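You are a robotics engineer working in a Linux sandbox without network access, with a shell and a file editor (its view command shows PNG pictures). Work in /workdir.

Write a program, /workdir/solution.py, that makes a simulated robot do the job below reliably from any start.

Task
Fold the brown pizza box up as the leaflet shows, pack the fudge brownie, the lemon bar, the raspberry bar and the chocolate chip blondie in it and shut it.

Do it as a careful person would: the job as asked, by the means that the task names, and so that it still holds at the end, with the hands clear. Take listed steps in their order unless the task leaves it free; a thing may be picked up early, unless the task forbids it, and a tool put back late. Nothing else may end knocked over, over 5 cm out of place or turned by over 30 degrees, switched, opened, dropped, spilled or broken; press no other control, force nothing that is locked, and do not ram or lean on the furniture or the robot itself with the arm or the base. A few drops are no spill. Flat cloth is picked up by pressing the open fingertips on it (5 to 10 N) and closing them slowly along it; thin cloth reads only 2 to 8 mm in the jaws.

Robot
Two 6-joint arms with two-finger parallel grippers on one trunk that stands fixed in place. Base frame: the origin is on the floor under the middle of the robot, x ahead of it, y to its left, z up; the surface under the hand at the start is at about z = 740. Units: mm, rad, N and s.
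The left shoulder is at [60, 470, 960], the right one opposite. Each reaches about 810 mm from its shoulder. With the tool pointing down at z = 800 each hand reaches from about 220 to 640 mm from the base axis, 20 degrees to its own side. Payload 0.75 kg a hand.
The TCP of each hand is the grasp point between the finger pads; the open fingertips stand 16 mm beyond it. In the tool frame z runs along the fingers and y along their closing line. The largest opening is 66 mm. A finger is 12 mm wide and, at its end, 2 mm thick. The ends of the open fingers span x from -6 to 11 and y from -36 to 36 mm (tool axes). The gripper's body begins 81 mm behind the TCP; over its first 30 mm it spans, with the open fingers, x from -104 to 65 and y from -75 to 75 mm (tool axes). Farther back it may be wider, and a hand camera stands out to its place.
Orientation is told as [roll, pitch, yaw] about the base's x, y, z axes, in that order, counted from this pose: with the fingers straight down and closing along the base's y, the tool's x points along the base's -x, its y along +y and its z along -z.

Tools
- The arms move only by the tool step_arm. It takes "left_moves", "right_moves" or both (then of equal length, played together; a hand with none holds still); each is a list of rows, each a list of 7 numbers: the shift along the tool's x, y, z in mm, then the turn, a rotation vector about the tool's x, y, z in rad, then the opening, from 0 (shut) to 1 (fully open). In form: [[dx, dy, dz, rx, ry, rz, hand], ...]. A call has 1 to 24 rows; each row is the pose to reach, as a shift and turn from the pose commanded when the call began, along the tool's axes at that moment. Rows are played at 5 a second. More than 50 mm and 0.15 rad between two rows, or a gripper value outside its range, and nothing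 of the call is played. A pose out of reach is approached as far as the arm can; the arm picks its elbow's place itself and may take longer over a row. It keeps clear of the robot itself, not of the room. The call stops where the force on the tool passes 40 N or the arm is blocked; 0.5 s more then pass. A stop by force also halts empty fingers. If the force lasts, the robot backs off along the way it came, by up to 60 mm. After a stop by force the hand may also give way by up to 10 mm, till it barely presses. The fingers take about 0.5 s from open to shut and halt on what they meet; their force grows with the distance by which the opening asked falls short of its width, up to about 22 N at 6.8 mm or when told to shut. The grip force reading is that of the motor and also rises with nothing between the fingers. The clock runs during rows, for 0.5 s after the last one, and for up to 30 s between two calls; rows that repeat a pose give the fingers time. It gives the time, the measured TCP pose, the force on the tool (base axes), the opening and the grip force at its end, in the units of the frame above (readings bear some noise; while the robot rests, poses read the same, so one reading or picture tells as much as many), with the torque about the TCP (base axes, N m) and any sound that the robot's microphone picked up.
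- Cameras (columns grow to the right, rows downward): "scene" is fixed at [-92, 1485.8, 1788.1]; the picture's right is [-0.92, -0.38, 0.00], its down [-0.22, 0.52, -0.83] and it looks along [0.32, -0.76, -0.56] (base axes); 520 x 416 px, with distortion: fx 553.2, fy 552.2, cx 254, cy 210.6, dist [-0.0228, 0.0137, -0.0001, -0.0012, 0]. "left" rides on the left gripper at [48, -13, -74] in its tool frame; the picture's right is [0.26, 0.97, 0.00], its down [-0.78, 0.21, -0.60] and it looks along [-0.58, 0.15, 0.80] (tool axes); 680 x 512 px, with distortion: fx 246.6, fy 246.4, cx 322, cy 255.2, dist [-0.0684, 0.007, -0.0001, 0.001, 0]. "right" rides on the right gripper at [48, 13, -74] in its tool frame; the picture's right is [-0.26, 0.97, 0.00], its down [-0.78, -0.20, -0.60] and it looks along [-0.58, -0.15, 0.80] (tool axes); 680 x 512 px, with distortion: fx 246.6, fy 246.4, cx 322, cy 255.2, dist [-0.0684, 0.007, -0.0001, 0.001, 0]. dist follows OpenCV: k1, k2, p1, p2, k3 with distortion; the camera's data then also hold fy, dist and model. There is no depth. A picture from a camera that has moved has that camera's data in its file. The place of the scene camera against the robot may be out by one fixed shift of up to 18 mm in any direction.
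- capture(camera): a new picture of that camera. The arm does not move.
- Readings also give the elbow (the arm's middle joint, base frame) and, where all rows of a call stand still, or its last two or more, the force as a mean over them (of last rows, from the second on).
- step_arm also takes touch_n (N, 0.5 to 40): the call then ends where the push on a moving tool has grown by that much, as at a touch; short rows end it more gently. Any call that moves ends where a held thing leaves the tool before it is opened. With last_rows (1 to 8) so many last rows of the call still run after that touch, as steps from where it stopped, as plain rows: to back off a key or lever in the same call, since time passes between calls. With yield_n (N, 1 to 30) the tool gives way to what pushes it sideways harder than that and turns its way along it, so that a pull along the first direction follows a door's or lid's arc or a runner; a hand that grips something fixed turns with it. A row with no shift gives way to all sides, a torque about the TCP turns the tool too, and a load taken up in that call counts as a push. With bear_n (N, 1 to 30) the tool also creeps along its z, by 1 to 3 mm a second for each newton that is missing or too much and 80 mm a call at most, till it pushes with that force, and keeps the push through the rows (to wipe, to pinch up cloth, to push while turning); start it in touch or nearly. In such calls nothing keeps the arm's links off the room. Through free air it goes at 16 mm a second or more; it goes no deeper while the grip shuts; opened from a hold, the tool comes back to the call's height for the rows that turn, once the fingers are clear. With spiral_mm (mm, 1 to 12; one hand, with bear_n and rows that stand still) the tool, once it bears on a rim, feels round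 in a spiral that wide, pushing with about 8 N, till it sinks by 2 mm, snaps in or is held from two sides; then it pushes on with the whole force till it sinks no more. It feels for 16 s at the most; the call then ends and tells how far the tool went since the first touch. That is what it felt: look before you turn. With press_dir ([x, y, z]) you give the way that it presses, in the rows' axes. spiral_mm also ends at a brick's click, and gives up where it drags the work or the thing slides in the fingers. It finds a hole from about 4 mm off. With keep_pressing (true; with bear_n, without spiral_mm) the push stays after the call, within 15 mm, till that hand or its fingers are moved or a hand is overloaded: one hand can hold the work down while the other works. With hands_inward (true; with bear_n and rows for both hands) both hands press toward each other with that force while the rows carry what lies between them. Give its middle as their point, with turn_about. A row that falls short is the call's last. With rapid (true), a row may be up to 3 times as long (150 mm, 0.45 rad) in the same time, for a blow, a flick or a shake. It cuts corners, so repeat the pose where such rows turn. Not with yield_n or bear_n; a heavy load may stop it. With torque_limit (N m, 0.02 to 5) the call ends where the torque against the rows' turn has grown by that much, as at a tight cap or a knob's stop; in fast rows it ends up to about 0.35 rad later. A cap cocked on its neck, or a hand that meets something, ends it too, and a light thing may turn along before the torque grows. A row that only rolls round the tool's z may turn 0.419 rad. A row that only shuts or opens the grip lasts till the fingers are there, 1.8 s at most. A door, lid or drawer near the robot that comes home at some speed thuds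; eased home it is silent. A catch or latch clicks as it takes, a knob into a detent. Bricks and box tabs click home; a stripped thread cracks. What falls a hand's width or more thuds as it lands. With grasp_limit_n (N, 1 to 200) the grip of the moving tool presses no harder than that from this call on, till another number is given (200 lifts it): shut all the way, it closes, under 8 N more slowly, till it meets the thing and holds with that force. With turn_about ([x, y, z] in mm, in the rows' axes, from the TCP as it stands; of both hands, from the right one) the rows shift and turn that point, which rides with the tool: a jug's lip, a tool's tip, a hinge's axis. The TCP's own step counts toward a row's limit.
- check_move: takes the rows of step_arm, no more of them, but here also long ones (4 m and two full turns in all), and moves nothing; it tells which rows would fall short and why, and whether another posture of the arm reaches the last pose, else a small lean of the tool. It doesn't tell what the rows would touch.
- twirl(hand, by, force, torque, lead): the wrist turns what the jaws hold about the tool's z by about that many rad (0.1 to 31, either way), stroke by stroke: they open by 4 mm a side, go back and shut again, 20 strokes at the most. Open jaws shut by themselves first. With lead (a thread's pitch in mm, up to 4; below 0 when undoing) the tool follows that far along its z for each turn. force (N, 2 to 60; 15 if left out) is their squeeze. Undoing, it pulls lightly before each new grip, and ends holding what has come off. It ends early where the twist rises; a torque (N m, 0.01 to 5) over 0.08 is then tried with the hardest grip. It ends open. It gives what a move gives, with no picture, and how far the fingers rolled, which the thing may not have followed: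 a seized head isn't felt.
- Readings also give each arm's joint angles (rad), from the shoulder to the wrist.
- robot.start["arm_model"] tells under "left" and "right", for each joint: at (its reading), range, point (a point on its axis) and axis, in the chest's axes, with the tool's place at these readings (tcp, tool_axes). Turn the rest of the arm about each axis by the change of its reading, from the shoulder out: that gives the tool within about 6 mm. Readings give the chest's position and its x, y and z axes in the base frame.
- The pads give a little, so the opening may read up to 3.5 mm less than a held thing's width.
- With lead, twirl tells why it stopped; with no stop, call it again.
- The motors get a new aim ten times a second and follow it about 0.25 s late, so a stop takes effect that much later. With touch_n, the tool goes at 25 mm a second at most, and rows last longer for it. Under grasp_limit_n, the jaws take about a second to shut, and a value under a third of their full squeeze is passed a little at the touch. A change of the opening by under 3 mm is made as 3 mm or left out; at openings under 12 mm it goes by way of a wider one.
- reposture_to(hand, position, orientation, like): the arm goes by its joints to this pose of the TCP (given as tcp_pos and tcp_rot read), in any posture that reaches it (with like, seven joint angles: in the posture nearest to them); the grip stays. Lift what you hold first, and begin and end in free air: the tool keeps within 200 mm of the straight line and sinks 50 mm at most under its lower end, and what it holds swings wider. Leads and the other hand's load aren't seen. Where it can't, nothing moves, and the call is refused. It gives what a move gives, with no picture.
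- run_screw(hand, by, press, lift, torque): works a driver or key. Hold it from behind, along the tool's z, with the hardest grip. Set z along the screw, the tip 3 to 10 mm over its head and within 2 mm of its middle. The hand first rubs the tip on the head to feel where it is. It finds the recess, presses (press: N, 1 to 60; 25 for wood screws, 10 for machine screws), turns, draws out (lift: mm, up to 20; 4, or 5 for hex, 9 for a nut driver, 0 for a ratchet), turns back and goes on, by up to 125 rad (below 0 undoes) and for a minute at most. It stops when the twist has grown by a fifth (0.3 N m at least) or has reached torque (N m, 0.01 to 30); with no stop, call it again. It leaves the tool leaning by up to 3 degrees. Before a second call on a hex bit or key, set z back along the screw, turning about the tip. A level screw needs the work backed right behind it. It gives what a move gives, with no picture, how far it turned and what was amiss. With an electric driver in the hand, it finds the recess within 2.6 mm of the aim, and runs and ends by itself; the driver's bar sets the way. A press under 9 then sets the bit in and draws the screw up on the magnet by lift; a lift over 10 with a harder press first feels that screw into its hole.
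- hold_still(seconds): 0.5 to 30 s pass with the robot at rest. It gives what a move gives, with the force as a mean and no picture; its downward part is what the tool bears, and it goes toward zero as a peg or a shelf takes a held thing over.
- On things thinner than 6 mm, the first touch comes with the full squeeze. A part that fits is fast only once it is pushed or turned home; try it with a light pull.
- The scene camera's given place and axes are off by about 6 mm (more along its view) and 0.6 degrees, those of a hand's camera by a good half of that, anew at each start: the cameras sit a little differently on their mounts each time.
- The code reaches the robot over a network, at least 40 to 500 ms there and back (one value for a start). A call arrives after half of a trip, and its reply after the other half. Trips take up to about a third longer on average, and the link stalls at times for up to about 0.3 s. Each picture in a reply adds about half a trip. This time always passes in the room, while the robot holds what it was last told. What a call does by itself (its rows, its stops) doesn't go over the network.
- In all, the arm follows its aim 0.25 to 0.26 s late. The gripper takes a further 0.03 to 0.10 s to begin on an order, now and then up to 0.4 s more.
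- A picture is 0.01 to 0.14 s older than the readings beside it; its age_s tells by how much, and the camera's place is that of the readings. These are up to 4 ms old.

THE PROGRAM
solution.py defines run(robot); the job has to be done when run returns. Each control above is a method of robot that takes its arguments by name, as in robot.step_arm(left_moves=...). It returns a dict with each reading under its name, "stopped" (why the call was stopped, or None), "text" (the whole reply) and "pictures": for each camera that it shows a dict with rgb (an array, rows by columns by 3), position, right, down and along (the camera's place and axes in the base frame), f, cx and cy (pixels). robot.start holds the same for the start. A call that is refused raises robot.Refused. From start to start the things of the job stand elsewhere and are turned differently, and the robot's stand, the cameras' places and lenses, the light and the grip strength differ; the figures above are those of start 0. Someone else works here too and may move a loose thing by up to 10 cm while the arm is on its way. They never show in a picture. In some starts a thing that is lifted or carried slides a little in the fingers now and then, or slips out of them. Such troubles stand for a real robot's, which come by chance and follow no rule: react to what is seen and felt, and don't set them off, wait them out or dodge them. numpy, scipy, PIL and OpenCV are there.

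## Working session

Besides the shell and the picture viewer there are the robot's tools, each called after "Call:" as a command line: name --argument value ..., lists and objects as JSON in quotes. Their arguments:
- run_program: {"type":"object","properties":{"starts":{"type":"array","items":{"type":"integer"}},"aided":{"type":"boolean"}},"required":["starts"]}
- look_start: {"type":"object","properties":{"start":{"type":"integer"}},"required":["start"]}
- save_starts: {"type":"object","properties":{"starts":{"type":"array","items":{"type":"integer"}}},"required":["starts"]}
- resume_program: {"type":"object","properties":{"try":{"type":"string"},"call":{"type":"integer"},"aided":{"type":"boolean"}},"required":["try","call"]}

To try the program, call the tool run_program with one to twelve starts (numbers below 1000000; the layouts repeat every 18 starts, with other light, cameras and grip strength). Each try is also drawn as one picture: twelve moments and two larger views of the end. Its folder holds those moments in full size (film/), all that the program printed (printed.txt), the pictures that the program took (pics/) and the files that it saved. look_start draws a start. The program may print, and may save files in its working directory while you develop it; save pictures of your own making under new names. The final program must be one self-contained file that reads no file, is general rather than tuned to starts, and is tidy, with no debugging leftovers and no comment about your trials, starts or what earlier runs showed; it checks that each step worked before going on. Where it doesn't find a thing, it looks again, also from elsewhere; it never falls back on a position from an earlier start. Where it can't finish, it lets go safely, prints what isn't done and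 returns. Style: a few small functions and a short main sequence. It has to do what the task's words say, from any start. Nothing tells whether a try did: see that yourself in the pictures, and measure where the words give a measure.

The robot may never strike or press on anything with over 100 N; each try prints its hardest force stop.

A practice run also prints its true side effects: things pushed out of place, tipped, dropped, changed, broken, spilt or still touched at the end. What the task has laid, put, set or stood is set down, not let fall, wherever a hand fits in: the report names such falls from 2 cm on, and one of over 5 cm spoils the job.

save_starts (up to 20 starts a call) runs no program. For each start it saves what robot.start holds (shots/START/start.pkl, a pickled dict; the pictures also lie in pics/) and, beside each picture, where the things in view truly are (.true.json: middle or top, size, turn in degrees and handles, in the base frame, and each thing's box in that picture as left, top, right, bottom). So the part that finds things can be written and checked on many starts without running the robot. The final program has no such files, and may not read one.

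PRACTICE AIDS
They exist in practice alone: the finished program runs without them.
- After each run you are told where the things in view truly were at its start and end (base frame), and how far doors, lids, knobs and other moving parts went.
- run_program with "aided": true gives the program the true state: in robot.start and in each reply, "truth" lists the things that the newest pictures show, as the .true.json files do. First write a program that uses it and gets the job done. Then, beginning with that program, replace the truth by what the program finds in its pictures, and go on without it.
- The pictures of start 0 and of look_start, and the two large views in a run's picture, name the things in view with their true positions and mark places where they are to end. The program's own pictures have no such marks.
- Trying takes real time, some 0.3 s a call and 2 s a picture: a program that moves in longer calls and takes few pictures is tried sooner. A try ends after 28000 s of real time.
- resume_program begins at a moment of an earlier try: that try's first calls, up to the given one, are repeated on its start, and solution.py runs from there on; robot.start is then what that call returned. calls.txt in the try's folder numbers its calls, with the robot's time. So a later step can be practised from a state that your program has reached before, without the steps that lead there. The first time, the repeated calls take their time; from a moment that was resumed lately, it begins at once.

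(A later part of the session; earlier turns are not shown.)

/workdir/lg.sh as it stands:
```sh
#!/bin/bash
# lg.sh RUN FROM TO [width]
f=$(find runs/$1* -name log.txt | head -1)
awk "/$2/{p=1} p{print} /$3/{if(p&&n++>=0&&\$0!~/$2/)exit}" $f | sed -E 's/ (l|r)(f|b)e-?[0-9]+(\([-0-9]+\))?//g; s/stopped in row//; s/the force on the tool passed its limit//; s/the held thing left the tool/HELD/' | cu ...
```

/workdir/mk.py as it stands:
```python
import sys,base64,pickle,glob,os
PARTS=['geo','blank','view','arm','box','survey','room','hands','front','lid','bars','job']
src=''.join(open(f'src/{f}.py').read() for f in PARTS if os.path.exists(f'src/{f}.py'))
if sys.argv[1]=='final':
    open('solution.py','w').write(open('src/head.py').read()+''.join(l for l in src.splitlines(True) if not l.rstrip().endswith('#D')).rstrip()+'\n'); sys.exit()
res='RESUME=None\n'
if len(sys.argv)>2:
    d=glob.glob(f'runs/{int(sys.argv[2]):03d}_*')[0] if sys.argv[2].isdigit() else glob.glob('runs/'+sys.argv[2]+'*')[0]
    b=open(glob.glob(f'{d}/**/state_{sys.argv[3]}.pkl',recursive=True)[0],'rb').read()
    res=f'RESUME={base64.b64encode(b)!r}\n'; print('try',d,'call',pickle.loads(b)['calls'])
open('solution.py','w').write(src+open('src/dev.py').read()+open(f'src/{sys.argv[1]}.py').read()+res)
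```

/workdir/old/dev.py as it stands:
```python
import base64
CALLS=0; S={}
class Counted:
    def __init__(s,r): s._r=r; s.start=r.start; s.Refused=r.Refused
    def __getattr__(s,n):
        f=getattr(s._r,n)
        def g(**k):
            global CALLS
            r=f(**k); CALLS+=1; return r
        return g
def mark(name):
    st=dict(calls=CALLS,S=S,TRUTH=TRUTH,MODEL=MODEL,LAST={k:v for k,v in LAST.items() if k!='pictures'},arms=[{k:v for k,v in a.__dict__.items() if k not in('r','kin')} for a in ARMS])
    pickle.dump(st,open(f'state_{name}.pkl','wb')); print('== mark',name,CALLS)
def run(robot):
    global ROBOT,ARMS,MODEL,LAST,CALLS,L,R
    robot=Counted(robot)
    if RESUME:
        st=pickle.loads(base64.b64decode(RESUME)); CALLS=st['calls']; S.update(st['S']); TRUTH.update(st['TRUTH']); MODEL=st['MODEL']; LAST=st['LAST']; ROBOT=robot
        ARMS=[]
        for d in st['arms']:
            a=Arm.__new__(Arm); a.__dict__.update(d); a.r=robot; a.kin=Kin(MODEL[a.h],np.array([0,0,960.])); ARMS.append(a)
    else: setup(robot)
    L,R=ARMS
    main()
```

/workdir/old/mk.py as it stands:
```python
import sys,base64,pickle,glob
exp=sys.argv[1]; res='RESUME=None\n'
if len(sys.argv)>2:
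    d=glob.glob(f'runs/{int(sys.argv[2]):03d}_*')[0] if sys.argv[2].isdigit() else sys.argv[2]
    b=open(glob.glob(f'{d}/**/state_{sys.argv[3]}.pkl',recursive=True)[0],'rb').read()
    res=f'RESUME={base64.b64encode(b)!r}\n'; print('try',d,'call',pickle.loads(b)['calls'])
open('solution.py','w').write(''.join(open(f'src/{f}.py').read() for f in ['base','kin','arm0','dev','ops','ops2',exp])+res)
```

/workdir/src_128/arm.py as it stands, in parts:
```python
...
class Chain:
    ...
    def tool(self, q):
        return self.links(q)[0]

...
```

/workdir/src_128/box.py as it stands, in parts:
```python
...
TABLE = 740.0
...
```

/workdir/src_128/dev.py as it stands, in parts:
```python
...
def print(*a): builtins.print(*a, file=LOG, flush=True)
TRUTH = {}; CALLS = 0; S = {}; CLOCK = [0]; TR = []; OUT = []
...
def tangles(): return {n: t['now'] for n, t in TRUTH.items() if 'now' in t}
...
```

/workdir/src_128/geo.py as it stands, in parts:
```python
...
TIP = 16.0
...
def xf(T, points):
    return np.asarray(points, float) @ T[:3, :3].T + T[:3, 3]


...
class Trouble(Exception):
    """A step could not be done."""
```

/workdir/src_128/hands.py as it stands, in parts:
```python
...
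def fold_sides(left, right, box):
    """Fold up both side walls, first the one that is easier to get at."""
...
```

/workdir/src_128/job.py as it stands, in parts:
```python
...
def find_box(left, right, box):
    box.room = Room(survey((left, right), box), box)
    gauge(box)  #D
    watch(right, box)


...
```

```bash
cd /workdir && ./lg.sh 129_start22 "mark lock_front" "zzzz" 700 | cut -c1-900; echo ======; ./lg.sh 129_start28 "mark pack_bars" "zzzz" 1200; echo =====;  ./lg.sh 129_start24 "mark pack_bars" "zzzz" 1200
```

```text
== mark lock_front 675 1297s
   plan 1.0 19.6 [370. 100.] 20 1
678 1302s  [392 187] -4 sh0.89 err [ 0.6 -0.8] -0.7 to90(83) in90(96)
     wall<-22,-87,24,1>[g2 F-2 ]
689 1320s  [369 101] 20 sh0.89 err [-1.1  0.8] -0.6 to90(83) in90(96) ri89
692 1324s  [369 102] 19 sh0.84 err [-0.8  1.5] -0.9 to90(83) in90(96) ri90
     a8[g56 F22 rw15] a24<-3,-1,0,0>[g54 F22 rw36] a46<-4,-1,0,0>[g50 F28 rw63] f46[g48 F13 rw61]
732 1384s  [365 101] 20 sh0.90 err [-0.2  2.3] -0.5 to90(83) in90(96) ri90 rw27(31)
     a8[g53 F24 rw50] a24[g41 F20 rw83]
   ! 752 [' 6 (left hand): HELD; ']
     f46[g12 F9 rw136]
759 1433s  [361  99] 20 sh0.83 err [-0.3  1.8] 0.1 to90(83) in90(96) ri89 rw73(77)
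     f40[g14 F15 rw158]
781 1490s  [365 100] 20 sh0.91 err [0.1 2.3] -0.9 to90(83) in90(96) ri90 rw91(94)
   plan 1.2 427.8 [430. 140.] -15 1
784 1495s  [365  99] 21 sh0.90 err [-0.3  1.2] -0.5 to90(83) in90(96) ri90 rw93
     wall<65,40,-36,0>[g2 F1 ]
795 1512s  [431 138] -15 sh0.90 err [ 0.8 -0. ] 0.0 to90(83) in90(96) ri90 rw94
800 1520s  [429 137] -15 sh0.94 err [-0.3 -0.3] 0.2 to90(83) in90(96) ri90 rw93
     a8[g54 F30 lw15] a24<4,-2,0,0>[g52 F26 lw36] a46<5,-2,0,0>[g48 F26 lw62] f46[g48 F22 ]
842 1582s  [437 134] -15 sh0.94 err [-0.3 -0.6] 0.2 to90(83) in90(96) lw29 ri89 rw93
     a8[g55 F27 lw49] a24[g37 F21 lw91] f46[g7 F25 lw150]
873 1629s  [443 132] -15 sh0.94 err [-0.  -0.6] -0.3 to90(83) in90(96) lw80 ri89 rw94
     f40[g14 F19 lw161]
896 1688s  [438 134] -15 sh0.75 err [-0.2 -0.9] -1.0 to90(83) in90(96) lw85(97) ri90 rw97(93)
899 1694s  [437 135] -14 sh0.86 err [-0.6  0.4] -0.5 to90(83) in90(96) lw93(97) ri89 rw93
     a8[g57 F26 fl15] a24[g55 F30 fl37] a46[g50 F28 fl65] f46[g49 F15 ]
940 1755s  [436 133] -14 sh0.82 err [-0.3  2. ] -0.6 to90(83) in90(96) fl38(33) lw95(97) ri88 rw92
     a8[g35 F23 fl81] f46[g33 F21 fl113]
966 1795s  [440 137] -14 sh0.86 err [-0.   0.4] -0.5 to90(83) in90(96) fl64 lw95 ri89 rw92
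== mark fold_lid_flaps 966 1795s
   plan 0.6 48.7 [460. 160.] 0 -1
969 1801s  [440 137] -14 sh0.86 err [0.5 0.1] -0.7 to90(83) in90(96) fl63 lw95 ri90 rw94
     wall<21,22,13,0>[g2 F1 ]
980 1817s  [461 159] -0 sh0.91 err [0.2 0.4] -0.6 to90(83) in90(96) fl63 le89 lw95 ri90 rw94
983 1821s  [460 159] -0 sh0.87 err [-0.7  0.4] -0.7 to90(83) in90(96) fl64 le90 lw96 ri90 rw93
     pin[g0 F20 ] lifted[g3 F2 ba64,lbe88,lw94,li9]
1001 1866s  [460 160] -1 sh0.86 err [-0.5  0.8] 0.1 to90(83) in90(96) ba22 fl64 le90 lw94 ri89 rw92
     b60[g0 F-2,li6] b90[g0 F-2,li10] b90[g0 F0 li36] b80[g0 F1,li25] b32[g0 F3,li17,fl73]
1018 1914s  [460 158] -1 sh0.83 err [-0.5  0.4] -0.0 to90(83) in90(96) ba42(37) li12(17) fl67(64) le89 lw93 ri89 rw94
== mark raise_lid 1018 1914s
1030 1930s  [461 157] -1 sh0.90 err [ 0.6 -0.4] 0.0 to90(83) in90(96) ba41(37) li12(17)
   pass right chocolate chip blondie 11.5 0 [array([324., -32., 742.]), 20]
     fud(489,-181,17 0.85/0.76 e-3,-2,0 z754) lem(472,-107,14 0.87/0.77 e-2,-1,-0 z754) ras(384,-206,12 0.84/0.62 e-1,-1,-0 z754) chi(366,-132,12 0.87/0.85 e-1,0,0 z754) chi(365,-132,12 0.92/0.92 e-2,0,0 z754) 43.6 grip41.0/3.1[g41 F4 ] carry[g41 F-0 ] chi(323,-33,18 0.90/0.89 e-2,-0,-0 z750) 42.8 43.9 42.8 43.9 42.8 43.9 grip41.8/1.9[g42 F2 ] carry[g41 F1 ]
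1083 2020s  [461 157] -1 sh0.89 err [ 0.8 -0.4] -0.0 to90(83) in90(96) ba41(37) li12(17)
   pass right lemon bar 14.5 0 [array([324., -32., 742.]), 20]
     fud(490,-180,16 0.86/0.78 e-2,-1,-1 z754) lem(473,-106,14 0.86/0.78 e-1,0,-0 z754) ras(384,-205,13 0.84/0.57 e-1,0,0 z754) chi(497,116,88 0.89/0.89 e0,-0,-2 z753) lem(472,-106,14 0.90/0.87 e-2,0,-1 z754) 42.8 43.9 42.8 43.9 42.8 43.9 grip41.8/1.3[g42 F0 ] carry[g42 F1 ] lem(323,-32,18 0.90/0.85 e-3,-0,-2 z750) 42.8 43.9 42.8 43.9 42.8 43.9 grip41.0/2.9[g41 F0 ] carry[g41 F3 ]
1146 2122s  [460 158] -1 sh0.84 err [-0.4  0.1] 0.0 to90(83) in90(96) ba41(37) li12(17)
   pass right raspberry bar 13.0 0 [array([324., -32., 742.]), 20]
     fud(489,-181,17 0.83/0.76 e-3,-2,0 z754) lem(426,117,88 0.94/0.82 e0,0,-0 z753) ras(384,-206,13 0.85/0.62 e-1,-1,1 z754) chi(496,116,88 0.84/0.90 e-1,0,-2 z753) ras(382,-205,13 0.90/0.83 e-3,0,1 z754) 43.6 grip40.0/1.3[g40 F3 ] carry[g40 F1 ] ras(322,-33,18 0.89/0.82 e-2,-0,-0 z750) 42.8 43.9 42.8 43.9 42.8 43.9 grip40.3/1.5[g40 F1 ] carry[g40 F2 ]
1199 2212s  [461 158] -1 sh0.90 err [ 0.4 -0. ] -0.0 to90(83) in90(96) ba41(37) li12(17)
rough lemon bar 0.46 [424.  116.  762.5]
     fud(489,-180,16 0.83/0.75 e-3,-1,-2 z754) ras(496,194,92 0.89/0.61 e1,-1,2 z753) chi(497,116,88 0.89/0.90 e0,-0,-2 z753)
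1211 2226s  [461 157] -1 sh0.83 err [ 0.4 -0.5] 0.2 to90(83) in90(96) ba41(37) li12(17)
   pass right fudge brownie 17.0 0 [array([324., -32., 742.]), 20]
     fud(490,-180,17 0.79/0.78 e-2,-1,0 z754) lem(426,117,88 0.95/0.81 e0,0,-0 z753) ras(494,193,92 0.89/0.58 e-1,-2,2 z753) chi(496,115,88 0.87/0.90 e-1,-1,-2 z753) fud(489,-179,17 0.89/0.91 e-3,0,0 z754) 42.8 43.9 43.9 42.8 43.6 grip40.0/1.6[g40 F4 ] carry[g40 F1 ] fud(325,-32,22 0.90/0.90 e-3,-0,0 z750) 42.8 43.9 42.8 43.9 42.8 44.3 grip41.4/0.9[g41 F2 ]
   ! 1254 [' 6 (left hand): HELD; ']
     carry[g28 F-2 ]
1269 2318s  [461 158] -1 sh0.89 err [0.3 0.2] 0.1 to90(83) in90(96) li12(17)
     fud(329,-29,22 0.87/0.83 e-1,3,-0 z750) lem(426,117,88 0.93/0.82 e0,0,-0 z753) ras(494,194,92 0.93/0.62 e-1,-1,2 z753) chi(497,116,88 0.90/0.88 e0,-0,-2 z753) fud(328,-32,22 0.89/0.89 e-2,-0,-0 z750) 43.6 grip40.0/1.8[g40 F2 ] carry[g40 F2 ]
1296 2363s  [461 158] -1 sh0.90 err [ 0.6 -0.3] -0.1 to90(83) in90(96) li12(17)
     fud(427,195,88 0.90/0.82 e1,-1,-0 z753) lem(426,117,88 0.89/0.79 e0,0,-0 z753) ras(495,193,92 0.91/0.62 e0,-2,2 z753) chi(497,115,88 0.88/0.90 e0,-1,-2 z753)
== mark pack_bars 1296 2363s
1301 2372s  [460 158] -1 sh0.93 err [-0.3  0.1] -0.3 to90(83) in90(96) li12(17)
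     wall[g2 F4 ]
1313 2391s  [459 158] -1 sh0.81 err [-0.7  0.6] 0.0 to90(83) in90(96) li12(17) le90
== mark ready 1313 2391s
    [(263, (90, 60, 105)), (263, (90, 60, 55)), (259, (90, 59, 105)), (259, (90, 59, 55)), (258, (90, 61, 105)), (258, (90, 61, 55)), (255, (90, 58, 105))]
    [(294, (90, 70, 105)), (292, (90, 70, 55)), (291, (90, 71, 55)), (290, (90, 71, 105)), (290, (90, 69, 105)), (287, (90, 68, 105)), (286, (90, 72, 55))]
     s[g57 F2 ba90,lbe90,li54,rbe90] s[g57 F1 li56] s[g57 F2 li58] s[g57 F1 ] tipped[g57 F1 ] caught[g66 F2 li68] s[g57 F-0 fl72] s[g57 F-1 fl78] s[g57 F0 fl82] s[g57 F2 fl88] bent[g54 F3 ] s[g57 F5 li61,fl75] s[g57 F9 fl78] s[g57 F13 ] in[g56 F-2 ] s<-2,-9,1,0>[g57 F3 ba85,li71,fl64] s[g57 F2 li73] s[g57 F1 li75] s[g57 F-0 ] tipped<0,8,0,0>[g57 F1 ba90,li71] caught[g66 F1 li69] s[g57 F-0 fl69] s[g57 F-2 fl75] s[g57 F-2 ba87,li73,fl79] s[g57 F0 li75,fl82] bent[g54 F2 ] s[g57 F-1 fl99] s[g58 F0 ba90,li71,fl110] s[g58 F1 fl114] in[g57 F1 ] s[g58 F2 li72] s[g58 F5 ] s[g58 F8 li76] s[g58 F16 li78] s[g58 F19 li82] s[g58 F20 li84] down[g22 F-6 ] off[g26 F-2 li86,fl112] press[g0 F11 ] eased[g0 F-1 
1382 2538s  [465 156] -1 sh0.73 err [-4.9  0.6] -0.6 to90(83) in90(96) ba90 li84(88) fl87(90) le94(89)
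    [(601, (90, 91, 87)), (596, (88, 80, 90)), (576, (90, 80, 60)), (553, (80, 80, 60)), (551, (90, 72, 60)), (544, (90, 80, 35)), (522, (90, 80, 10))]
== mark close_box 1384 2538s
======
== mark pack_bars 1277 2116s
   plan 0.7 102.7 [410. 210.] 0 -1
1282 2123s  [469 169] 15 sh0.90 err [0.8 0.4] -0.0 lw81(94)
     wall<-58,40,-15,0>[g2 F-2 ]
1293 2139s  [411 208] -1 sh0.89 err [0.3 0. ] -0.4 le89 lw81(94)
1296 2141s  [410 208] -1 sh0.89 err [0.2 0. ] -0.5 le89 lw81(94)
     wall[g2 F5 ]
1308 2158s  [410 209] -0 sh0.73 err [-0.2  0.3] -0.3 le90 lw81(94)
== mark ready 1308 2158s
    [(285, (90, 66, 105)), (282, (90, 65, 105)), (281, (90, 66, 55)), (279, (90, 67, 105)), (279, (90, 65, 55)), (278, (90, 64, 105)), (277, (90, 64, 55))]
     s[g57 F1 li56,ba90,lbe90,rbe90] s[g57 F1 li59] s[g57 F-0 ] s[g57 F0 ] tipped[g57 F-1 ] caught[g66 F1 li67,fl62] s[g57 F-3 fl72] s[g57 F-2 fl78] s[g57 F-1 fl84] s[g57 F-0 li65,fl92] bent[g54 F3 ] s[g57 F2 fl104] s[g57 F1 fl106] s[g58 F3 ] in[g57 F2 ] s[g58 F4 li69] s[g58 F5 li70] s[g58 F7 li72] s[g58 F8 li74] s[g58 F8 li77] s[g58 F6 li79] down[g23 F3 ] off[g23 F-2 li88,ba88,fl91] press[g0 F6 li94,fl86] eased[g0 F-2 ]
1358 2266s  [412 210] -1 sh0.74 err [-1.2  0.4] 0.2 ba88 li85(94) fl88 le93(90) lw81(94)
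    [(619, (90, 91, 87)), (612, (88, 80, 90)), (585, (90, 80, 60)), (564, (80, 80, 60)), (559, (90, 72, 60)), (553, (90, 80, 35)), (533, (80, 80, 35))]
== mark close_box 1360 2266s
=====
== mark pack_bars 1289 2028s
   plan 0.4 34.1 [430. 160.] 5 -1
1294 2035s  [452 140] 15 sh0.92 err [0.8 0.9] -0.2 to90(79) in90(100) lw81(94)
     wall<-22,19,-10,0>[g2 F-3 ]
1305 2048s  [431 160] 5 sh0.90 err [1.7 1.8] -0.6 to90(79) in90(100) le89 lw81(94)
1308 2050s  [430 160] 5 sh0.89 err [1.5 1.8] -0.6 to90(79) in90(100) le89 lw81(94)
     wall[g2 F0 ]
1320 2067s  [431 159] 5 sh0.81 err [0.9 1.3] -0.5 to90(79) in90(100) le90 lw81(94)
== mark ready 1320 2067s
    [(275, (90, 63, 105)), (275, (90, 63, 55)), (273, (90, 62, 105)), (273, (90, 62, 55)), (268, (90, 64, 105)), (268, (90, 64, 55)), (268, (90, 61, 105))]
    [(290, (90, 68, 105)), (290, (90, 67, 105)), (286, (90, 66, 105)), (285, (90, 67, 55)), (284, (90, 68, 55)), (284, (90, 65, 105)), (283, (90, 66, 55))]
     s[g57 F2 li54,lbe90,ba90,rbe90] s[g57 F2 li56] s[g57 F3 ] s[g57 F2 ] tipped[g57 F1 ] caught[g66 F3 li67,fl61] s[g57 F-1 fl73] s[g57 F1 fl79] s[g57 F1 fl84] s[g57 F1 li62,fl95] bent[g57 F2 ] s[g57 F4 fl98] s[g57 F6 fl100] s[g57 F8 ] in[g57 F-0 ] s<-2,-9,1,0>[g57 F4 li68,fl60,ba86] s[g57 F1 li71] s[g57 F2 ] s[g57 F-1 li68] tipped<0,7,0,0>[g57 F0 ba90] caught[g65 F2 li68] s[g57 F-3 li72,fl66,ba87] s[g57 F-3 fl71] s[g57 F-3 li74,fl74] s[g57 F-1 fl83] bent[g56 F3 ] s<2,3,0,0>[g58 F-2 li68,fl103,ba89] s[g58 F0 fl108] s[g58 F1 ] in[g57 F3 ] s[g58 F5 li70] s[g58 F6 ] s[g58 F11 li74,fl111] s[g59 F19 li78,fl114] s[g59 F19 li81] s[g59 F22 li83] down[g23 F-6 ] off[g25 F-2 li92,fl89] press[g0 F4 ] eased[g0 F-2 ]
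1389 2196s  [438 159] 4 sh0.81 err [-0.4  1.5] -0.5 to90(79) in90(100) ba91 li84(92) fl80(88) le91 lw81(94)
    [(601, (90, 91, 87)), (586, (88, 80, 90)), (567, (90, 80, 60)), (543, (80, 80, 60)), (542, (90, 72, 60)), (535, (90, 80, 35)), (513, (80, 80, 35))]
== mark close_box 1391 2196s
```

View /workdir/runs/129_start22/film.png

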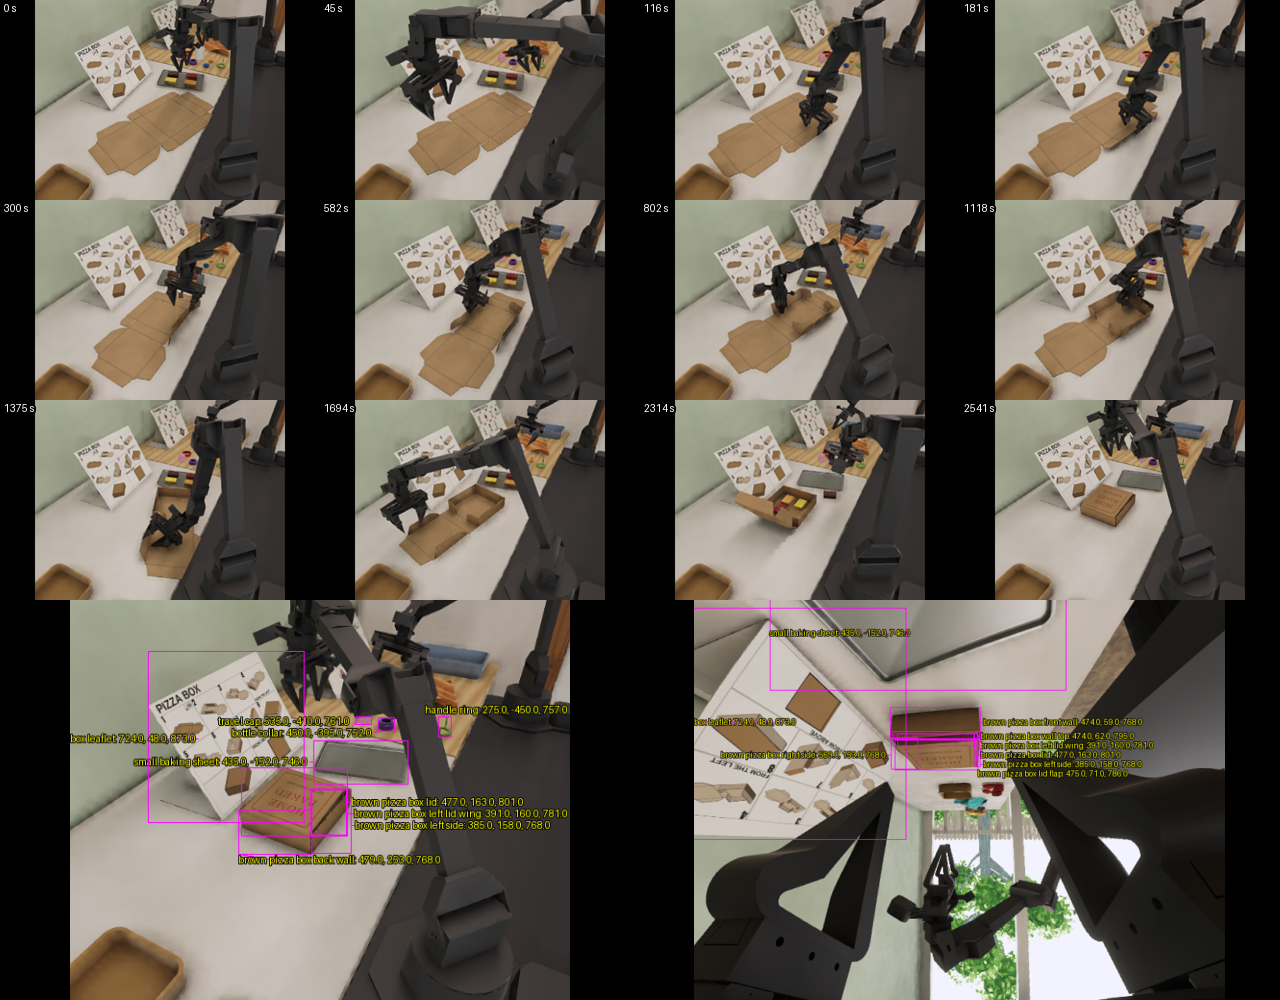

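```bash
cd /workdir && cat > src/e7.py <<'EOF'
PATIENCE = 2
def main():
    global extras
    find_box(L, R, box)
    old = extras
    def ex(r):
        old(r); b = TRUTH.get('box'); a = tangles()
        tip = xf(L.true.tool(L.q_read), (0, 0, TIP)); Tm = L.true.tool(L.q_read)
        zs = [xf(Tm, (0, s * L.gap / 2, TIP))[2] - TABLE for s in (-1, 1)]
        cmd = L.command[:3, 3] - L.reading[:3, 3]
        hp = [l for l in r['text'].split('\n') if l.startswith('hardest press')]
        if min(zs) < 12: print(f"  {CALLS} g{L.gap:.1f}/{L.opening:.0f} s{L.squeeze:.1f} F{L.force} ask{L.force_asked[2]:.0f} trim{L.force_trim:.0f} z{min(zs):.1f} cmd{cmd} box{np.array(b['centre'])} t{b['tilt']} le{a.get('left', 0):.0f} ri{a.get('right', 0):.0f}", hp[0][14:40] if hp else '')
    extras = ex
    global stroke
    st = stroke; n = [0]
    def s2(*a, **k):
        st(*a, **k); n[0] += 1
        if n[0] >= 4 or TRUTH['box']['tilt'] > 20: raise Trouble('enough')
    stroke = s2
    fold_sides(L, R, box)
EOF
python mk.py e7
```

```text
(no output)
```

Call:
run_program --starts '[27,20,33]' --aided true

```text
start 27: the program ran to its end; ended at 151 s after 122 calls; force stops 1, the hardest at 43 N; side effects: bake box is still touched; picture: runs/130_start27/film.png
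truly, at the start (base frame, mm): brown pizza box middle [458.0, 213.0, 741.0], turned 10.0 degrees; fudge brownie middle [429.0, -55.0, 754.0], turned -85.0 degrees; brown pizza box inside top [458.0, 215.0, 743.0], turned 10.0 degrees; lemon bar middle [432.0, -130.0, 754.0], turned -87.0 degrees; raspberry bar middle [539.0, -51.0, 754.0], turned -89.0 degrees; chocolate chip blondie middle [542.0, -126.0, 754.0], turned -91.0 degrees; small baking sheet middle [485.0, -90.0, 746.0], turned -88.0 degrees; brown pizza box left front ear middle [362.0, 73.0, 741.0], turned to -0.0 degrees (shut 90.0, open 0.0); brown pizza box left side middle [342.0, 193.0, 741.0], turned to 0.0 degrees (shut 90.0, open 0.0); air vent middle [410.0, -295.0, 751.0], turned -90.0 degrees; brown pizza box inner wall middle [488.0, 33.0, 741.0], turned to -0.0 degrees (shut 90.0, open 0.0); brown pizza box wall top middle [483.0, 62.0, 741.0], turned to -0.0 degrees (shut 90.0, open 0.0); brown pizza box left back ear middle [321.0, 314.0, 741.0], turned to 0.0 degrees (shut 90.0, open 0.0); handle ring middle [325.0, -350.0, 757.0], turned -90.0 degrees; bottle collar middle [500.0, -295.0, 752.0], turned -90.0 degrees; brown pizza box front wall middle [478.0, 91.0, 741.0], turned to -0.0 degrees (shut 90.0, open 0.0)
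truly, at the end (base frame, mm): brown pizza box middle [431.0, 207.0, 1095.0], turned 10.0 degrees; fudge brownie middle [429.0, -56.0, 754.0], turned -85.0 degrees; brown pizza box inside top [429.0, 208.0, 1095.0], turned 10.0 degrees; lemon bar middle [432.0, -131.0, 754.0], turned -87.0 degrees; raspberry bar middle [539.0, -51.0, 754.0], turned -89.0 degrees; chocolate chip blondie middle [542.0, -126.0, 754.0], turned -91.0 degrees; brown pizza box left side middle [368.0, 196.0, 1013.0], turned to 70.5 degrees (shut 90.0, open 0.0); brown pizza box left front ear middle [388.0, 75.0, 1014.0], turned to -0.0 degrees (shut 90.0, open 0.0); brown pizza box left back ear middle [348.0, 317.0, 1012.0], turned to -0.0 degrees (shut 90.0, open 0.0); brown pizza box front wall middle [451.0, 85.0, 1095.0], turned to 0.0 degrees (shut 90.0, open 0.0); brown pizza box back wall middle [412.0, 328.0, 1093.0], turned to -2.7 degrees (shut 90.0, open 0.0); brown pizza box wall top middle [456.0, 56.0, 1095.0], turned to -0.1 degrees (shut 90.0, open 0.0); brown pizza box inner wall middle [461.0, 27.0, 1096.0], turned to -0.0 degrees (shut 90.0, open 0.0); brown pizza box right side middle [479.0, 215.0, 1202.0], turned to 0.1 degrees (shut 90.0, open 0.0); brown pizza box right front ear middle [499.0, 94.0, 1203.0], turned to -0.0 degrees (shut 90.0, open 0.0); brown pizza box right back ear middle [458.0, 336.0, 1202.0], turned to 0.3 degrees (shut 90.0, open 0.0)
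truly, parts that move: brown pizza box left front ear turns from 90 (shut) to 0 (open) degrees: -0 at the start, -0 to -0 on the way, -0 at the end; brown pizza box left side turns from 90 (shut) to 0 (open) degrees: 0 at the start, 0 to 129.9 on the way, 70.5 at the end; brown pizza box inner wall turns from 90 (shut) to 0 (open) degrees: -0 at the start, -0 to -0 on the way, -0 at the end; brown pizza box wall top turns from 90 (shut) to 0 (open) degrees: -0 at the start, -0.1 to -0 on the way, -0.1 at the end; brown pizza box left back ear turns from 90 (shut) to 0 (open) degrees: 0 at the start, 0 to 0 on the way, -0 at the end; brown pizza box front wall turns from 90 (shut) to 0 (open) degrees: -0 at the start, -0 to 0.1 on the way, 0 at the end; brown pizza box lid turns from 90 (shut) to 0 (open) degrees: 0 at the start, 0 to 0 on the way, 0 at the end; brown pizza box right lid wing turns from 90 (shut) to 0 (open) degrees: 0 at the start, 0 to 0 on the way, 0 at the end

start 20: the program ran to its end; ended at 336 s after 199 calls; force stops 0; side effects: none; picture: runs/130_start20/film.png
truly, at the start (base frame, mm): brown pizza box middle [360.0, 124.0, 741.0], turned 1.0 degrees; fudge brownie middle [529.0, -236.0, 754.0], turned 96.0 degrees; brown pizza box inside top [360.0, 126.0, 743.0], turned 1.0 degrees; lemon bar middle [525.0, -161.0, 754.0], turned 94.0 degrees; raspberry bar middle [419.0, -242.0, 754.0], turned 92.0 degrees; chocolate chip blondie middle [416.0, -167.0, 754.0], turned 90.0 degrees; brown pizza box left front ear middle [244.0, 0.0, 741.0], turned to -0.0 degrees (shut 90.0, open 0.0); brown pizza box left side middle [242.0, 122.0, 741.0], turned to 0.0 degrees (shut 90.0, open 0.0); brown pizza box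 front wall middle [362.0, 1.0, 741.0], turned to -0.0 degrees (shut 90.0, open 0.0); brown pizza box wall top middle [363.0, -29.0, 741.0], turned to -0.0 degrees (shut 90.0, open 0.0); brown pizza box inner wall middle [363.0, -59.0, 741.0], turned to -0.0 degrees (shut 90.0, open 0.0); small baking sheet middle [472.0, -201.0, 746.0], turned 93.0 degrees; brown pizza box left back ear middle [241.0, 245.0, 741.0], turned to 0.0 degrees (shut 90.0, open 0.0); brown pizza box back wall middle [359.0, 247.0, 741.0], turned to -0.0 degrees (shut 90.0, open 0.0); brown pizza box right front ear middle [480.0, 3.0, 741.0], turned to -0.0 degrees (shut 90.0, open 0.0); brown pizza box right side middle [479.0, 126.0, 741.0], turned to 0.0 degrees (shut 90.0, open 0.0)
truly, at the end (base frame, mm): brown pizza box middle [444.0, 155.0, 742.0], turned 16.0 degrees; fudge brownie middle [529.0, -236.0, 754.0], turned 96.0 degrees; brown pizza box inside top [444.0, 157.0, 743.0], turned 16.0 degrees; lemon bar middle [525.0, -161.0, 754.0], turned 94.0 degrees; raspberry bar middle [419.0, -242.0, 754.0], turned 92.0 degrees; chocolate chip blondie middle [416.0, -167.0, 754.0], turned 90.0 degrees; brown pizza box left side middle [333.0, 124.0, 752.0], turned to 24.2 degrees (shut 90.0, open 0.0); brown pizza box left back ear middle [300.0, 242.0, 752.0], turned to 0.2 degrees (shut 90.0, open 0.0); brown pizza box left front ear middle [367.0, 6.0, 753.0], turned to 0.4 degrees (shut 90.0, open 0.0); brown pizza box back wall middle [411.0, 274.0, 742.0], turned to -0.0 degrees (shut 90.0, open 0.0); brown pizza box front wall middle [478.0, 37.0, 742.0], turned to 0.2 degrees (shut 90.0, open 0.0); brown pizza box right side middle [533.0, 180.0, 768.0], turned to 89.2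 degrees (shut 90.0, open 0.0); brown pizza box wall top middle [486.0, 8.0, 742.0], turned to 0.0 degrees (shut 90.0, open 0.0); brown pizza box inner wall middle [494.0, -20.0, 742.0], turned to -0.0 degrees (shut 90.0, open 0.0); brown pizza box right back ear middle [511.0, 299.0, 768.0], turned to -22.5 degrees (shut 90.0, open 0.0); brown pizza box right front ear middle [576.0, 68.0, 768.0], turned to -22.4 degrees (shut 90.0, open 0.0)
truly, parts that move: brown pizza box left front ear turns from 90 (shut) to 0 (open) degrees: -0 at the start, -0 to 0.5 on the way, 0.4 at the end; brown pizza box left side turns from 90 (shut) to 0 (open) degrees: 0 at the start, 0 to 56.8 on the way, 24.2 at the end; brown pizza box front wall turns from 90 (shut) to 0 (open) degrees: -0 at the start, -0 to 0.5 on the way, 0.2 at the end; brown pizza box wall top turns from 90 (shut) to 0 (open) degrees: -0 at the start, -0 to -0 on the way, 0 at the end; brown pizza box inner wall turns from 90 (shut) to 0 (open) degrees: -0 at the start, -0 to -0 on the way, -0 at the end; brown pizza box left back ear turns from 90 (shut) to 0 (open) degrees: 0 at the start, 0 to 0.2 on the way, 0.2 at the end; brown pizza box back wall turns from 90 (shut) to 0 (open) degrees: -0 at the start, -0.7 to 0.1 on the way, -0 at the end; brown pizza box right front ear turns from 90 (shut) to 0 (open) degrees: -0 at the start, -43 to -0 on the way, -22.4 at the end

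start 33: the program ran to its end; ended at 332 s after 224 calls; force stops 0; side effects: none; picture: runs/130_start33/film.png
truly, at the start (base frame, mm): brown pizza box middle [384.0, 136.0, 741.0], turned 34.0 degrees; fudge brownie middle [433.0, -166.0, 754.0], turned 179.0 degrees; brown pizza box inside top [383.0, 138.0, 743.0], turned 34.0 degrees; lemon bar middle [358.0, -162.0, 754.0], turned 177.0 degrees; raspberry bar middle [426.0, -276.0, 754.0], turned 175.0 degrees; chocolate chip blondie middle [351.0, -271.0, 754.0], turned 173.0 degrees; brown pizza box left side middle [286.0, 70.0, 741.0], turned to 0.0 degrees (shut 90.0, open 0.0); brown pizza box back wall middle [315.0, 238.0, 741.0], turned to -0.0 degrees (shut 90.0, open 0.0); brown pizza box left back ear middle [218.0, 171.0, 741.0], turned to 0.0 degrees (shut 90.0, open 0.0); brown pizza box front wall middle [453.0, 34.0, 741.0], turned to -0.0 degrees (shut 90.0, open 0.0); brown pizza box left front ear middle [355.0, -31.0, 741.0], turned to -0.0 degrees (shut 90.0, open 0.0); brown pizza box right side middle [482.0, 203.0, 741.0], turned to 0.0 degrees (shut 90.0, open 0.0); brown pizza box wall top middle [470.0, 10.0, 741.0], turned to -0.0 degrees (shut 90.0, open 0.0); small baking sheet middle [392.0, -219.0, 746.0], turned 176.0 degrees; brown pizza box inner wall middle [487.0, -15.0, 741.0], turned to -0.0 degrees (shut 90.0, open 0.0); brown pizza box right back ear middle [413.0, 304.0, 741.0], turned to 0.0 degrees (shut 90.0, open 0.0)
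truly, at the end (base frame, mm): brown pizza box middle [432.0, 144.0, 742.0], turned 6.0 degrees; fudge brownie middle [433.0, -166.0, 754.0], turned 179.0 degrees; brown pizza box inside top [432.0, 145.0, 743.0], turned 6.0 degrees; lemon bar middle [358.0, -162.0, 754.0], turned 177.0 degrees; raspberry bar middle [426.0, -276.0, 754.0], turned 175.0 degrees; chocolate chip blondie middle [351.0, -271.0, 754.0], turned 173.0 degrees; brown pizza box left side middle [317.0, 131.0, 753.0], turned to 24.8 degrees (shut 90.0, open 0.0); brown pizza box left front ear middle [331.0, 9.0, 753.0], turned to 0.1 degrees (shut 90.0, open 0.0); brown pizza box left back ear middle [304.0, 253.0, 753.0], turned to 0.0 degrees (shut 90.0, open 0.0); brown pizza box front wall middle [446.0, 21.0, 742.0], turned to 0.0 degrees (shut 90.0, open 0.0); brown pizza box back wall middle [418.0, 266.0, 741.0], turned to -0.0 degrees (shut 90.0, open 0.0); brown pizza box right side middle [523.0, 154.0, 768.0], turned to 90.8 degrees (shut 90.0, open 0.0); brown pizza box wall top middle [449.0, -9.0, 742.0], turned to -0.0 degrees (shut 90.0, open 0.0); brown pizza box inner wall middle [452.0, -38.0, 742.0], turned to -0.0 degrees (shut 90.0, open 0.0); brown pizza box right front ear middle [549.0, 37.0, 768.0], turned to -27.2 degrees (shut 90.0, open 0.0); brown pizza box right back ear middle [523.0, 274.0, 768.0], turned to -27.2 degrees (shut 90.0, open 0.0)
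truly, parts that move: brown pizza box left side turns from 90 (shut) to 0 (open) degrees: 0 at the start, 0 to 57.3 on the way, 24.8 at the end; brown pizza box back wall turns from 90 (shut) to 0 (open) degrees: -0 at the start, -0.1 to -0 on the way, -0 at the end; brown pizza box left back ear turns from 90 (shut) to 0 (open) degrees: 0 at the start, 0 to 0 on the way, 0 at the end; brown pizza box front wall turns from 90 (shut) to 0 (open) degrees: -0 at the start, -0 to 0.1 on the way, 0 at the end; brown pizza box left front ear turns from 90 (shut) to 0 (open) degrees: -0 at the start, -0 to 0.1 on the way, 0.1 at the end; brown pizza box right side turns from 90 (shut) to 0 (open) degrees: 0 at the start, 0 to 152.9 on the way, 90.8 at the end; brown pizza box wall top turns from 90 (shut) to 0 (open) degrees: -0 at the start, -0 to -0 on the way, -0 at the end; brown pizza box inner wall turns from 90 (shut) to 0 (open) degrees: -0 at the start, -0 to -0 on the way, -0 at the end
```

```bash
cd /workdir; cut -c1-200 runs/130_start27/log.txt | sed -E 's/ +/ /g; s/\[ /[/g' | tail -n 82
```

```text
misfit [3.4 2.5 1.4 4. 3.7 2.4 1. 1.5 1.3 2.1 1.7]
gauge [-1.2 2.1 0. 0. 0. 0.6]
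46 54s [459 211] 9 sh0.90 err [-0.1 0.3] -0.1 
 49 g66.1/66 s0.0 F[0.3 -0.4 0.7] ask0 trim0 z8.8 cmd[1. 0.1 0.2] box[458. 213. 741.] t0 le0 ri0 
 50 g66.1/66 s0.0 F[-1. 1.1 9.9] ask0 trim0 z0.4 cmd[1.1 -0.4 -0.3] box[458. 213. 741.] t0 le0 ri0 
 51 g65.8/66 s0.0 F[0.6 -0.4 23.1] ask-16 trim0 z0.4 cmd[-4.2 5. -9.1] box[458. 213. 741.] t0 le0 ri0 
 52 g65.8/66 s0.1 F[0.3 0.6 27.4] ask-21 trim5 z0.5 cmd[-6.5 7.5 -13.8] box[458. 213. 741.] t0 le0 ri0 
 53 g65.8/66 s0.1 F[-0.7 0.3 22.4] ask-20 trim6 z0.5 cmd[-6. 7. -12.9] box[458. 213. 741.] t0 le0 ri0 
 54 g65.5/66 s0.1 F[0.1 0.2 24.3] ask-23 trim3 z0.5 cmd[-6.6 8.2 -16.3] box[458. 213. 741.] t0 le0 ri0 
 55 g66.1/66 s0.1 F[-2.1 1.1 26.5] ask-24 trim2 z0.8 cmd[-5.8 8.6 -16.8] box[458. 213. 741.] t0 le0 ri0 
 56 g66.1/66 s0.1 F[-3.1 1.7 25. ] ask-23 trim3 z0.8 cmd[-5.5 8.4 -16.7] box[458. 213. 741.] t0 le0 ri0 
 57 g65.8/66 s0.2 F[-2.2 1.4 26.5] ask-24 trim2 z0.8 cmd[-5.7 8.6 -17.1] box[458. 213. 741.] t0 le0 ri0 
 58 g65.8/66 s0.0 F[-5.2 2.2 25. ] ask-24 trim2 z0.9 cmd[-5.8 8.4 -17. ] box[458. 213. 741.] t0 le0 ri-0 
 59 g60.9/48 s6.8 F[-3.9 2.4 26.7] ask-24 trim2 z1.1 cmd[-8.1 8.1 -17.7] box[458. 213. 741.] t0 le0 ri-0 
 60 g60.9/47 s7.1 F[-5. 1.5 23.8] ask-24 trim2 z1.1 cmd[-5. 9.4 -16.9] box[458. 213. 741.] t0 le0 ri-0 
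 61 g60.9/47 s6.9 F[-6.1 2.6 28. ] ask-25 trim1 z1.7 cmd[-4.8 10.3 -18.6] box[458. 213. 741.] t0 le1 ri-0 
 62 g60.6/47 s6.5 F[-8.3 2.7 27.2] ask-24 trim2 z3.3 cmd[-2.9 9.6 -17.1] box[458. 213. 741.] t0 le3 ri-0 
 63 g65.0/66 s0.1 F[-7.4 2.5 21. ] ask-12 trim3 z3.3 cmd[1.1 3.5 -7.6] box[460. 213. 741.] t0 le1 ri0 
 64 g65.5/65 s0.1 F[-1.7 -0.6 20.4] ask-19 trim7 z0.5 cmd[-3.4 5.5 -8.3] box[460. 213. 741.] t0 le1 ri0 
 65 g64.1/48 s5.0 F[-3.2 0.1 26.7] ask-23 trim3 z0.5 cmd[-4.7 7.2 -11.8] box[459. 213. 741.] t0 le1 ri0 
 66 g60.9/50 s5.9 F[-6.6 1. 25.4] ask-22 trim4 z0.9 cmd[-1.2 8.5 -12.9] box[459. 213. 741.] t0 le1 ri0 
 67 g60.9/47 s6.2 F[-8.6 1.5 28.9] ask-23 trim3 z1.5 cmd[-1.7 9.9 -16.2] box[459. 213. 741.] t0 le2 ri0 
 68 g60.6/47 s5.5 F[-12.8 2.7 28.1] ask-21 trim5 z3.4 cmd[1.9 8.6 -14.6] box[459. 213. 741.] t0 le7 ri0 
 69 g60.3/47 s9.7 F[-10.5 1. 25.4] ask-19 trim7 z3.7 cmd[2.3 8.1 -13.4] box[462. 213. 741.] t0 le13 ri0 
 70 g60.0/46 s8.6 F[-12.2 2.5 25.6] ask-20 trim6 z3.6 cmd[2.5 8.3 -13.6] box[462. 213. 741.] t0 le15 ri0 
 71 g60.0/46 s8.7 F[-11.8 2.6 26.4] ask-20 trim6 z3.5 cmd[2.7 8.2 -13.7] box[462. 213. 741.] t0 le17 ri0 
 72 g60.0/46 s8.1 F[-11.6 3.7 25.8] ask-20 trim6 z3.5 cmd[3.5 8.4 -13.3] box[462. 213. 741.] t0 le18 ri0 
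 73 g59.7/46 s7.8 F[-12.6 3. 27.2] ask-20 trim6 z3.7 cmd[3.4 8.3 -13.8] box[462. 213. 741.] t0 le20 ri0 
 74 g59.7/46 s7.4 F[-12.1 3.6 24.8] ask-19 trim7 z3.8 cmd[4.1 7.9 -13. ] box[463. 213. 741.] t0 le22 ri0 
 75 g59.7/46 s7.0 F[-12.1 3.4 27.1] ask-20 trim6 z3.6 cmd[4.2 8.2 -13.5] box[463. 213. 741.] t0 le23 ri0 
 76 g59.4/46 s6.8 F[-11.1 1.6 24.4] ask-19 trim7 z3.6 cmd[5.1 8.1 -12.8] box[463. 213. 741.] t0 le25 ri0 
 77 g59.2/45 s6.6 F[-12.9 3.1 26.6] ask-20 trim6 z3.8 cmd[4.7 8.2 -14. ] box[463. 213. 741.] t0 le27 ri0 
 78 g58.9/45 s5.0 F[-12.1 3.6 25.7] ask-20 trim6 z4.0 cmd[4.8 8.4 -14. ] box[465. 213. 741.] t0 le32 ri0 
 79 g57.1/45 s4.8 F[-12.4 2.4 25.9] ask-20 trim6 z4.2 cmd[7. 8.9 -14.3] box[466. 213. 741.] t0 le46 ri0 
 80 g55.4/43 s4.9 F[-12.6 1. 25.1] ask-20 trim6 z4.6 cmd[7.6 9.1 -15. ] box[469. 213. 741.] t0 le57 ri0 
 81 g55.4/55 s4.4 F[-8.7 2.2 21. ] ask-13 trim0 z4.6 cmd[6.2 5.4 -9.7] box[469. 213. 741.] t0 le57 ri0 
 82 g65.2/66 s0.0 F[2.5 -3.8 3.9] ask-5 trim5 z4.7 cmd[5.1 -0.4 10.5] box[474. 214. 741.] t0 le27 ri0 
 83 g65.5/66 s0.1 F[7.9 -0.8 10.6] ask-11 trim1 z4.3 cmd[-4.4 -3.1 1.2] box[463. 212. 741.] t0 le27 ri0 
 84 g65.8/66 s0.1 F[3.6 -1.2 1.9] ask-3 trim-0 z4.3 cmd[4.5 -4. 13.4] box[463. 212. 741.] t0 le27 ri0 
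 a8<4,0,0,0>[g60 F25 le13] a24[g59 F26 le32] a46<4,0,0,0>[g55 F25 le57] f46[g55 F21 ]
88 107s [465 210] 9 sh0.91 err [0.3 0.3] -0.1 le26
 91 g65.8/66 s0.1 F[0.8 -1.8 1.2] ask0 trim-0 z6.0 cmd[0.9 -1. 2.7] box[463. 212. 742.] t0 le27 ri0 
 92 g65.8/66 s0.1 F[-0.6 0.7 10.1] ask0 trim-0 z0.7 cmd[1.1 -1.2 -0.8] box[463. 212. 742.] t0 le27 ri0 
 93 g65.8/66 s0.0 F[0.5 0.8 24.9] ask-16 trim-0 z0.7 cmd[-4.3 4.3 -10. ] box[463. 212. 742.] t0 le27 ri0 
 94 g65.5/66 s0.0 F[-0.1 2.3 26.9] ask-21 trim5 z0.7 cmd[-6.8 6.7 -14.9] box[463. 212. 742.] t0 le27 ri0 
 95 g65.8/66 s0.1 F[-1.7 1.1 25.8] ask-20 trim6 z0.7 cmd[-6.5 6.4 -14.3] box[463. 212. 742.] t0 le27 ri0 
 96 g65.5/66 s0.1 F[-1.3 0.8 23.4] ask-21 trim5 z0.7 cmd[-6. 6.7 -15.7] box[463. 212. 742.] t0 le27 ri0 
 97 g65.8/66 s0.0 F[-2.8 2.7 25.2] ask-22 trim4 z0.7 cmd[-5.6 7.1 -16.6] box[463. 212. 742.] t0 le27 ri0 
 98 g65.8/66 s0.1 F[-3. 3.7 29. ] ask-23 trim3 z0.8 cmd[-5.9 7.4 -17.3] box[463. 212. 742.] t0 le27 ri0 
 99 g65.8/66 s0.1 F[-2.3 2.9 25.2] ask-21 trim5 z0.8 cmd[-5.1 6.5 -15.4] box[463. 212. 742.] t0 le27 ri0 
 100 g65.5/66 s0.1 F[-5.3 3.6 23.9] ask-21 trim5 z0.7 cmd[-5.6 6.8 -15.9] box[463. 212. 741.] t0 le27 ri0 
 101 g58.3/48 s4.7 F[-1.5 1.2 27. ] ask-23 trim3 z0.8 cmd[-9. 6.8 -17. ] box[462. 212. 741.] t0 le27 ri0 
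 102 g58.3/44 s5.1 F[-5. 2.5 26.2] ask-22 trim4 z0.8 cmd[-5.6 8. -15.9] box[462. 212. 741.] t0 le27 ri0 
 103 g56.8/44 s4.6 F[-5.2 1.5 24.6] ask-22 trim4 z1.6 cmd[-5.1 7.8 -16.1] box[462. 212. 741.] t0 le31 ri0 
 104 g51.9/43 s5.2 F[-4.8 3.2 25.3] ask-23 trim3 z3.3 cmd[-5.8 8. -16.6] box[462. 212. 741.] t0 le43 ri0 
 105 g47.8/38 s7.1 F[-0.9 0.9 23.5] ask-23 trim3 z3.8 cmd[-5.8 7.4 -17.1] box[462. 212. 741.] t0 le54 ri0 
 106 g36.5/34 s3.7 F[0.1 0. 22.5] ask-25 trim1 z3.9 cmd[-8.5 6.8 -17.3] box[462. 212. 741.] t0 le75 ri0 
 107 g29.3/29 s0.1 F[0.7 2.9 24. ] ask-22 trim-2 z4.4 cmd[-7.1 3.3 -17.6] box[462. 212. 741.] t0 le102 ri0 
 108 g15.7/17 s0.1 F[-3.8 4.5 22.9] ask-19 trim1 z4.4 cmd[-4.3 2.5 -14.7] box[462. 212. 741.] t0 le119 ri0 
 109 g4.9/5 s0.1 F[-7.9 5.4 24.4] ask-17 trim3 z4.3 cmd[0.5 2.9 -13. ] box[464. 213. 741.] t0 le130 ri0 
 a8[g48 F24 le54] a15[g36 F22 le75] f46[g5 F24 le130]
 ! 111 ['stopped in row 2 (left hand): the force on the tool passed its limit at 43 N ; ']
 111 g17.7/66 s0.0 F[-0.7 0.7 10.6] ask-10 trim0 z4.2 cmd[5.7 -3.6 13. ] box[467. 212. 741.] t0 le117 ri0 
 112 g62.3/66 s0.1 F[-3. 0.5 25.3] ask-3 trim0 z4.4 cmd[2.7 1.9 -6.9] box[482. 212. 741.] t0 le71 ri0 
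116 144s LOST [465 210] 9 sh0.03>0.34>0.34 err [27.3 3.3] -0.1 TILT61 le55(71)
119 147s LOST [465 210] 9 sh0.30>0.30>0.30 err [33.3 4.3] -0.1 TILT66 le55(70)
122 150s LOST [465 210] 9 sh0.15>0.15>0.15 err [32.3 5.3] -0.1 TILT66 le55(70)
TROUBLE the box is not where it can be seen
```

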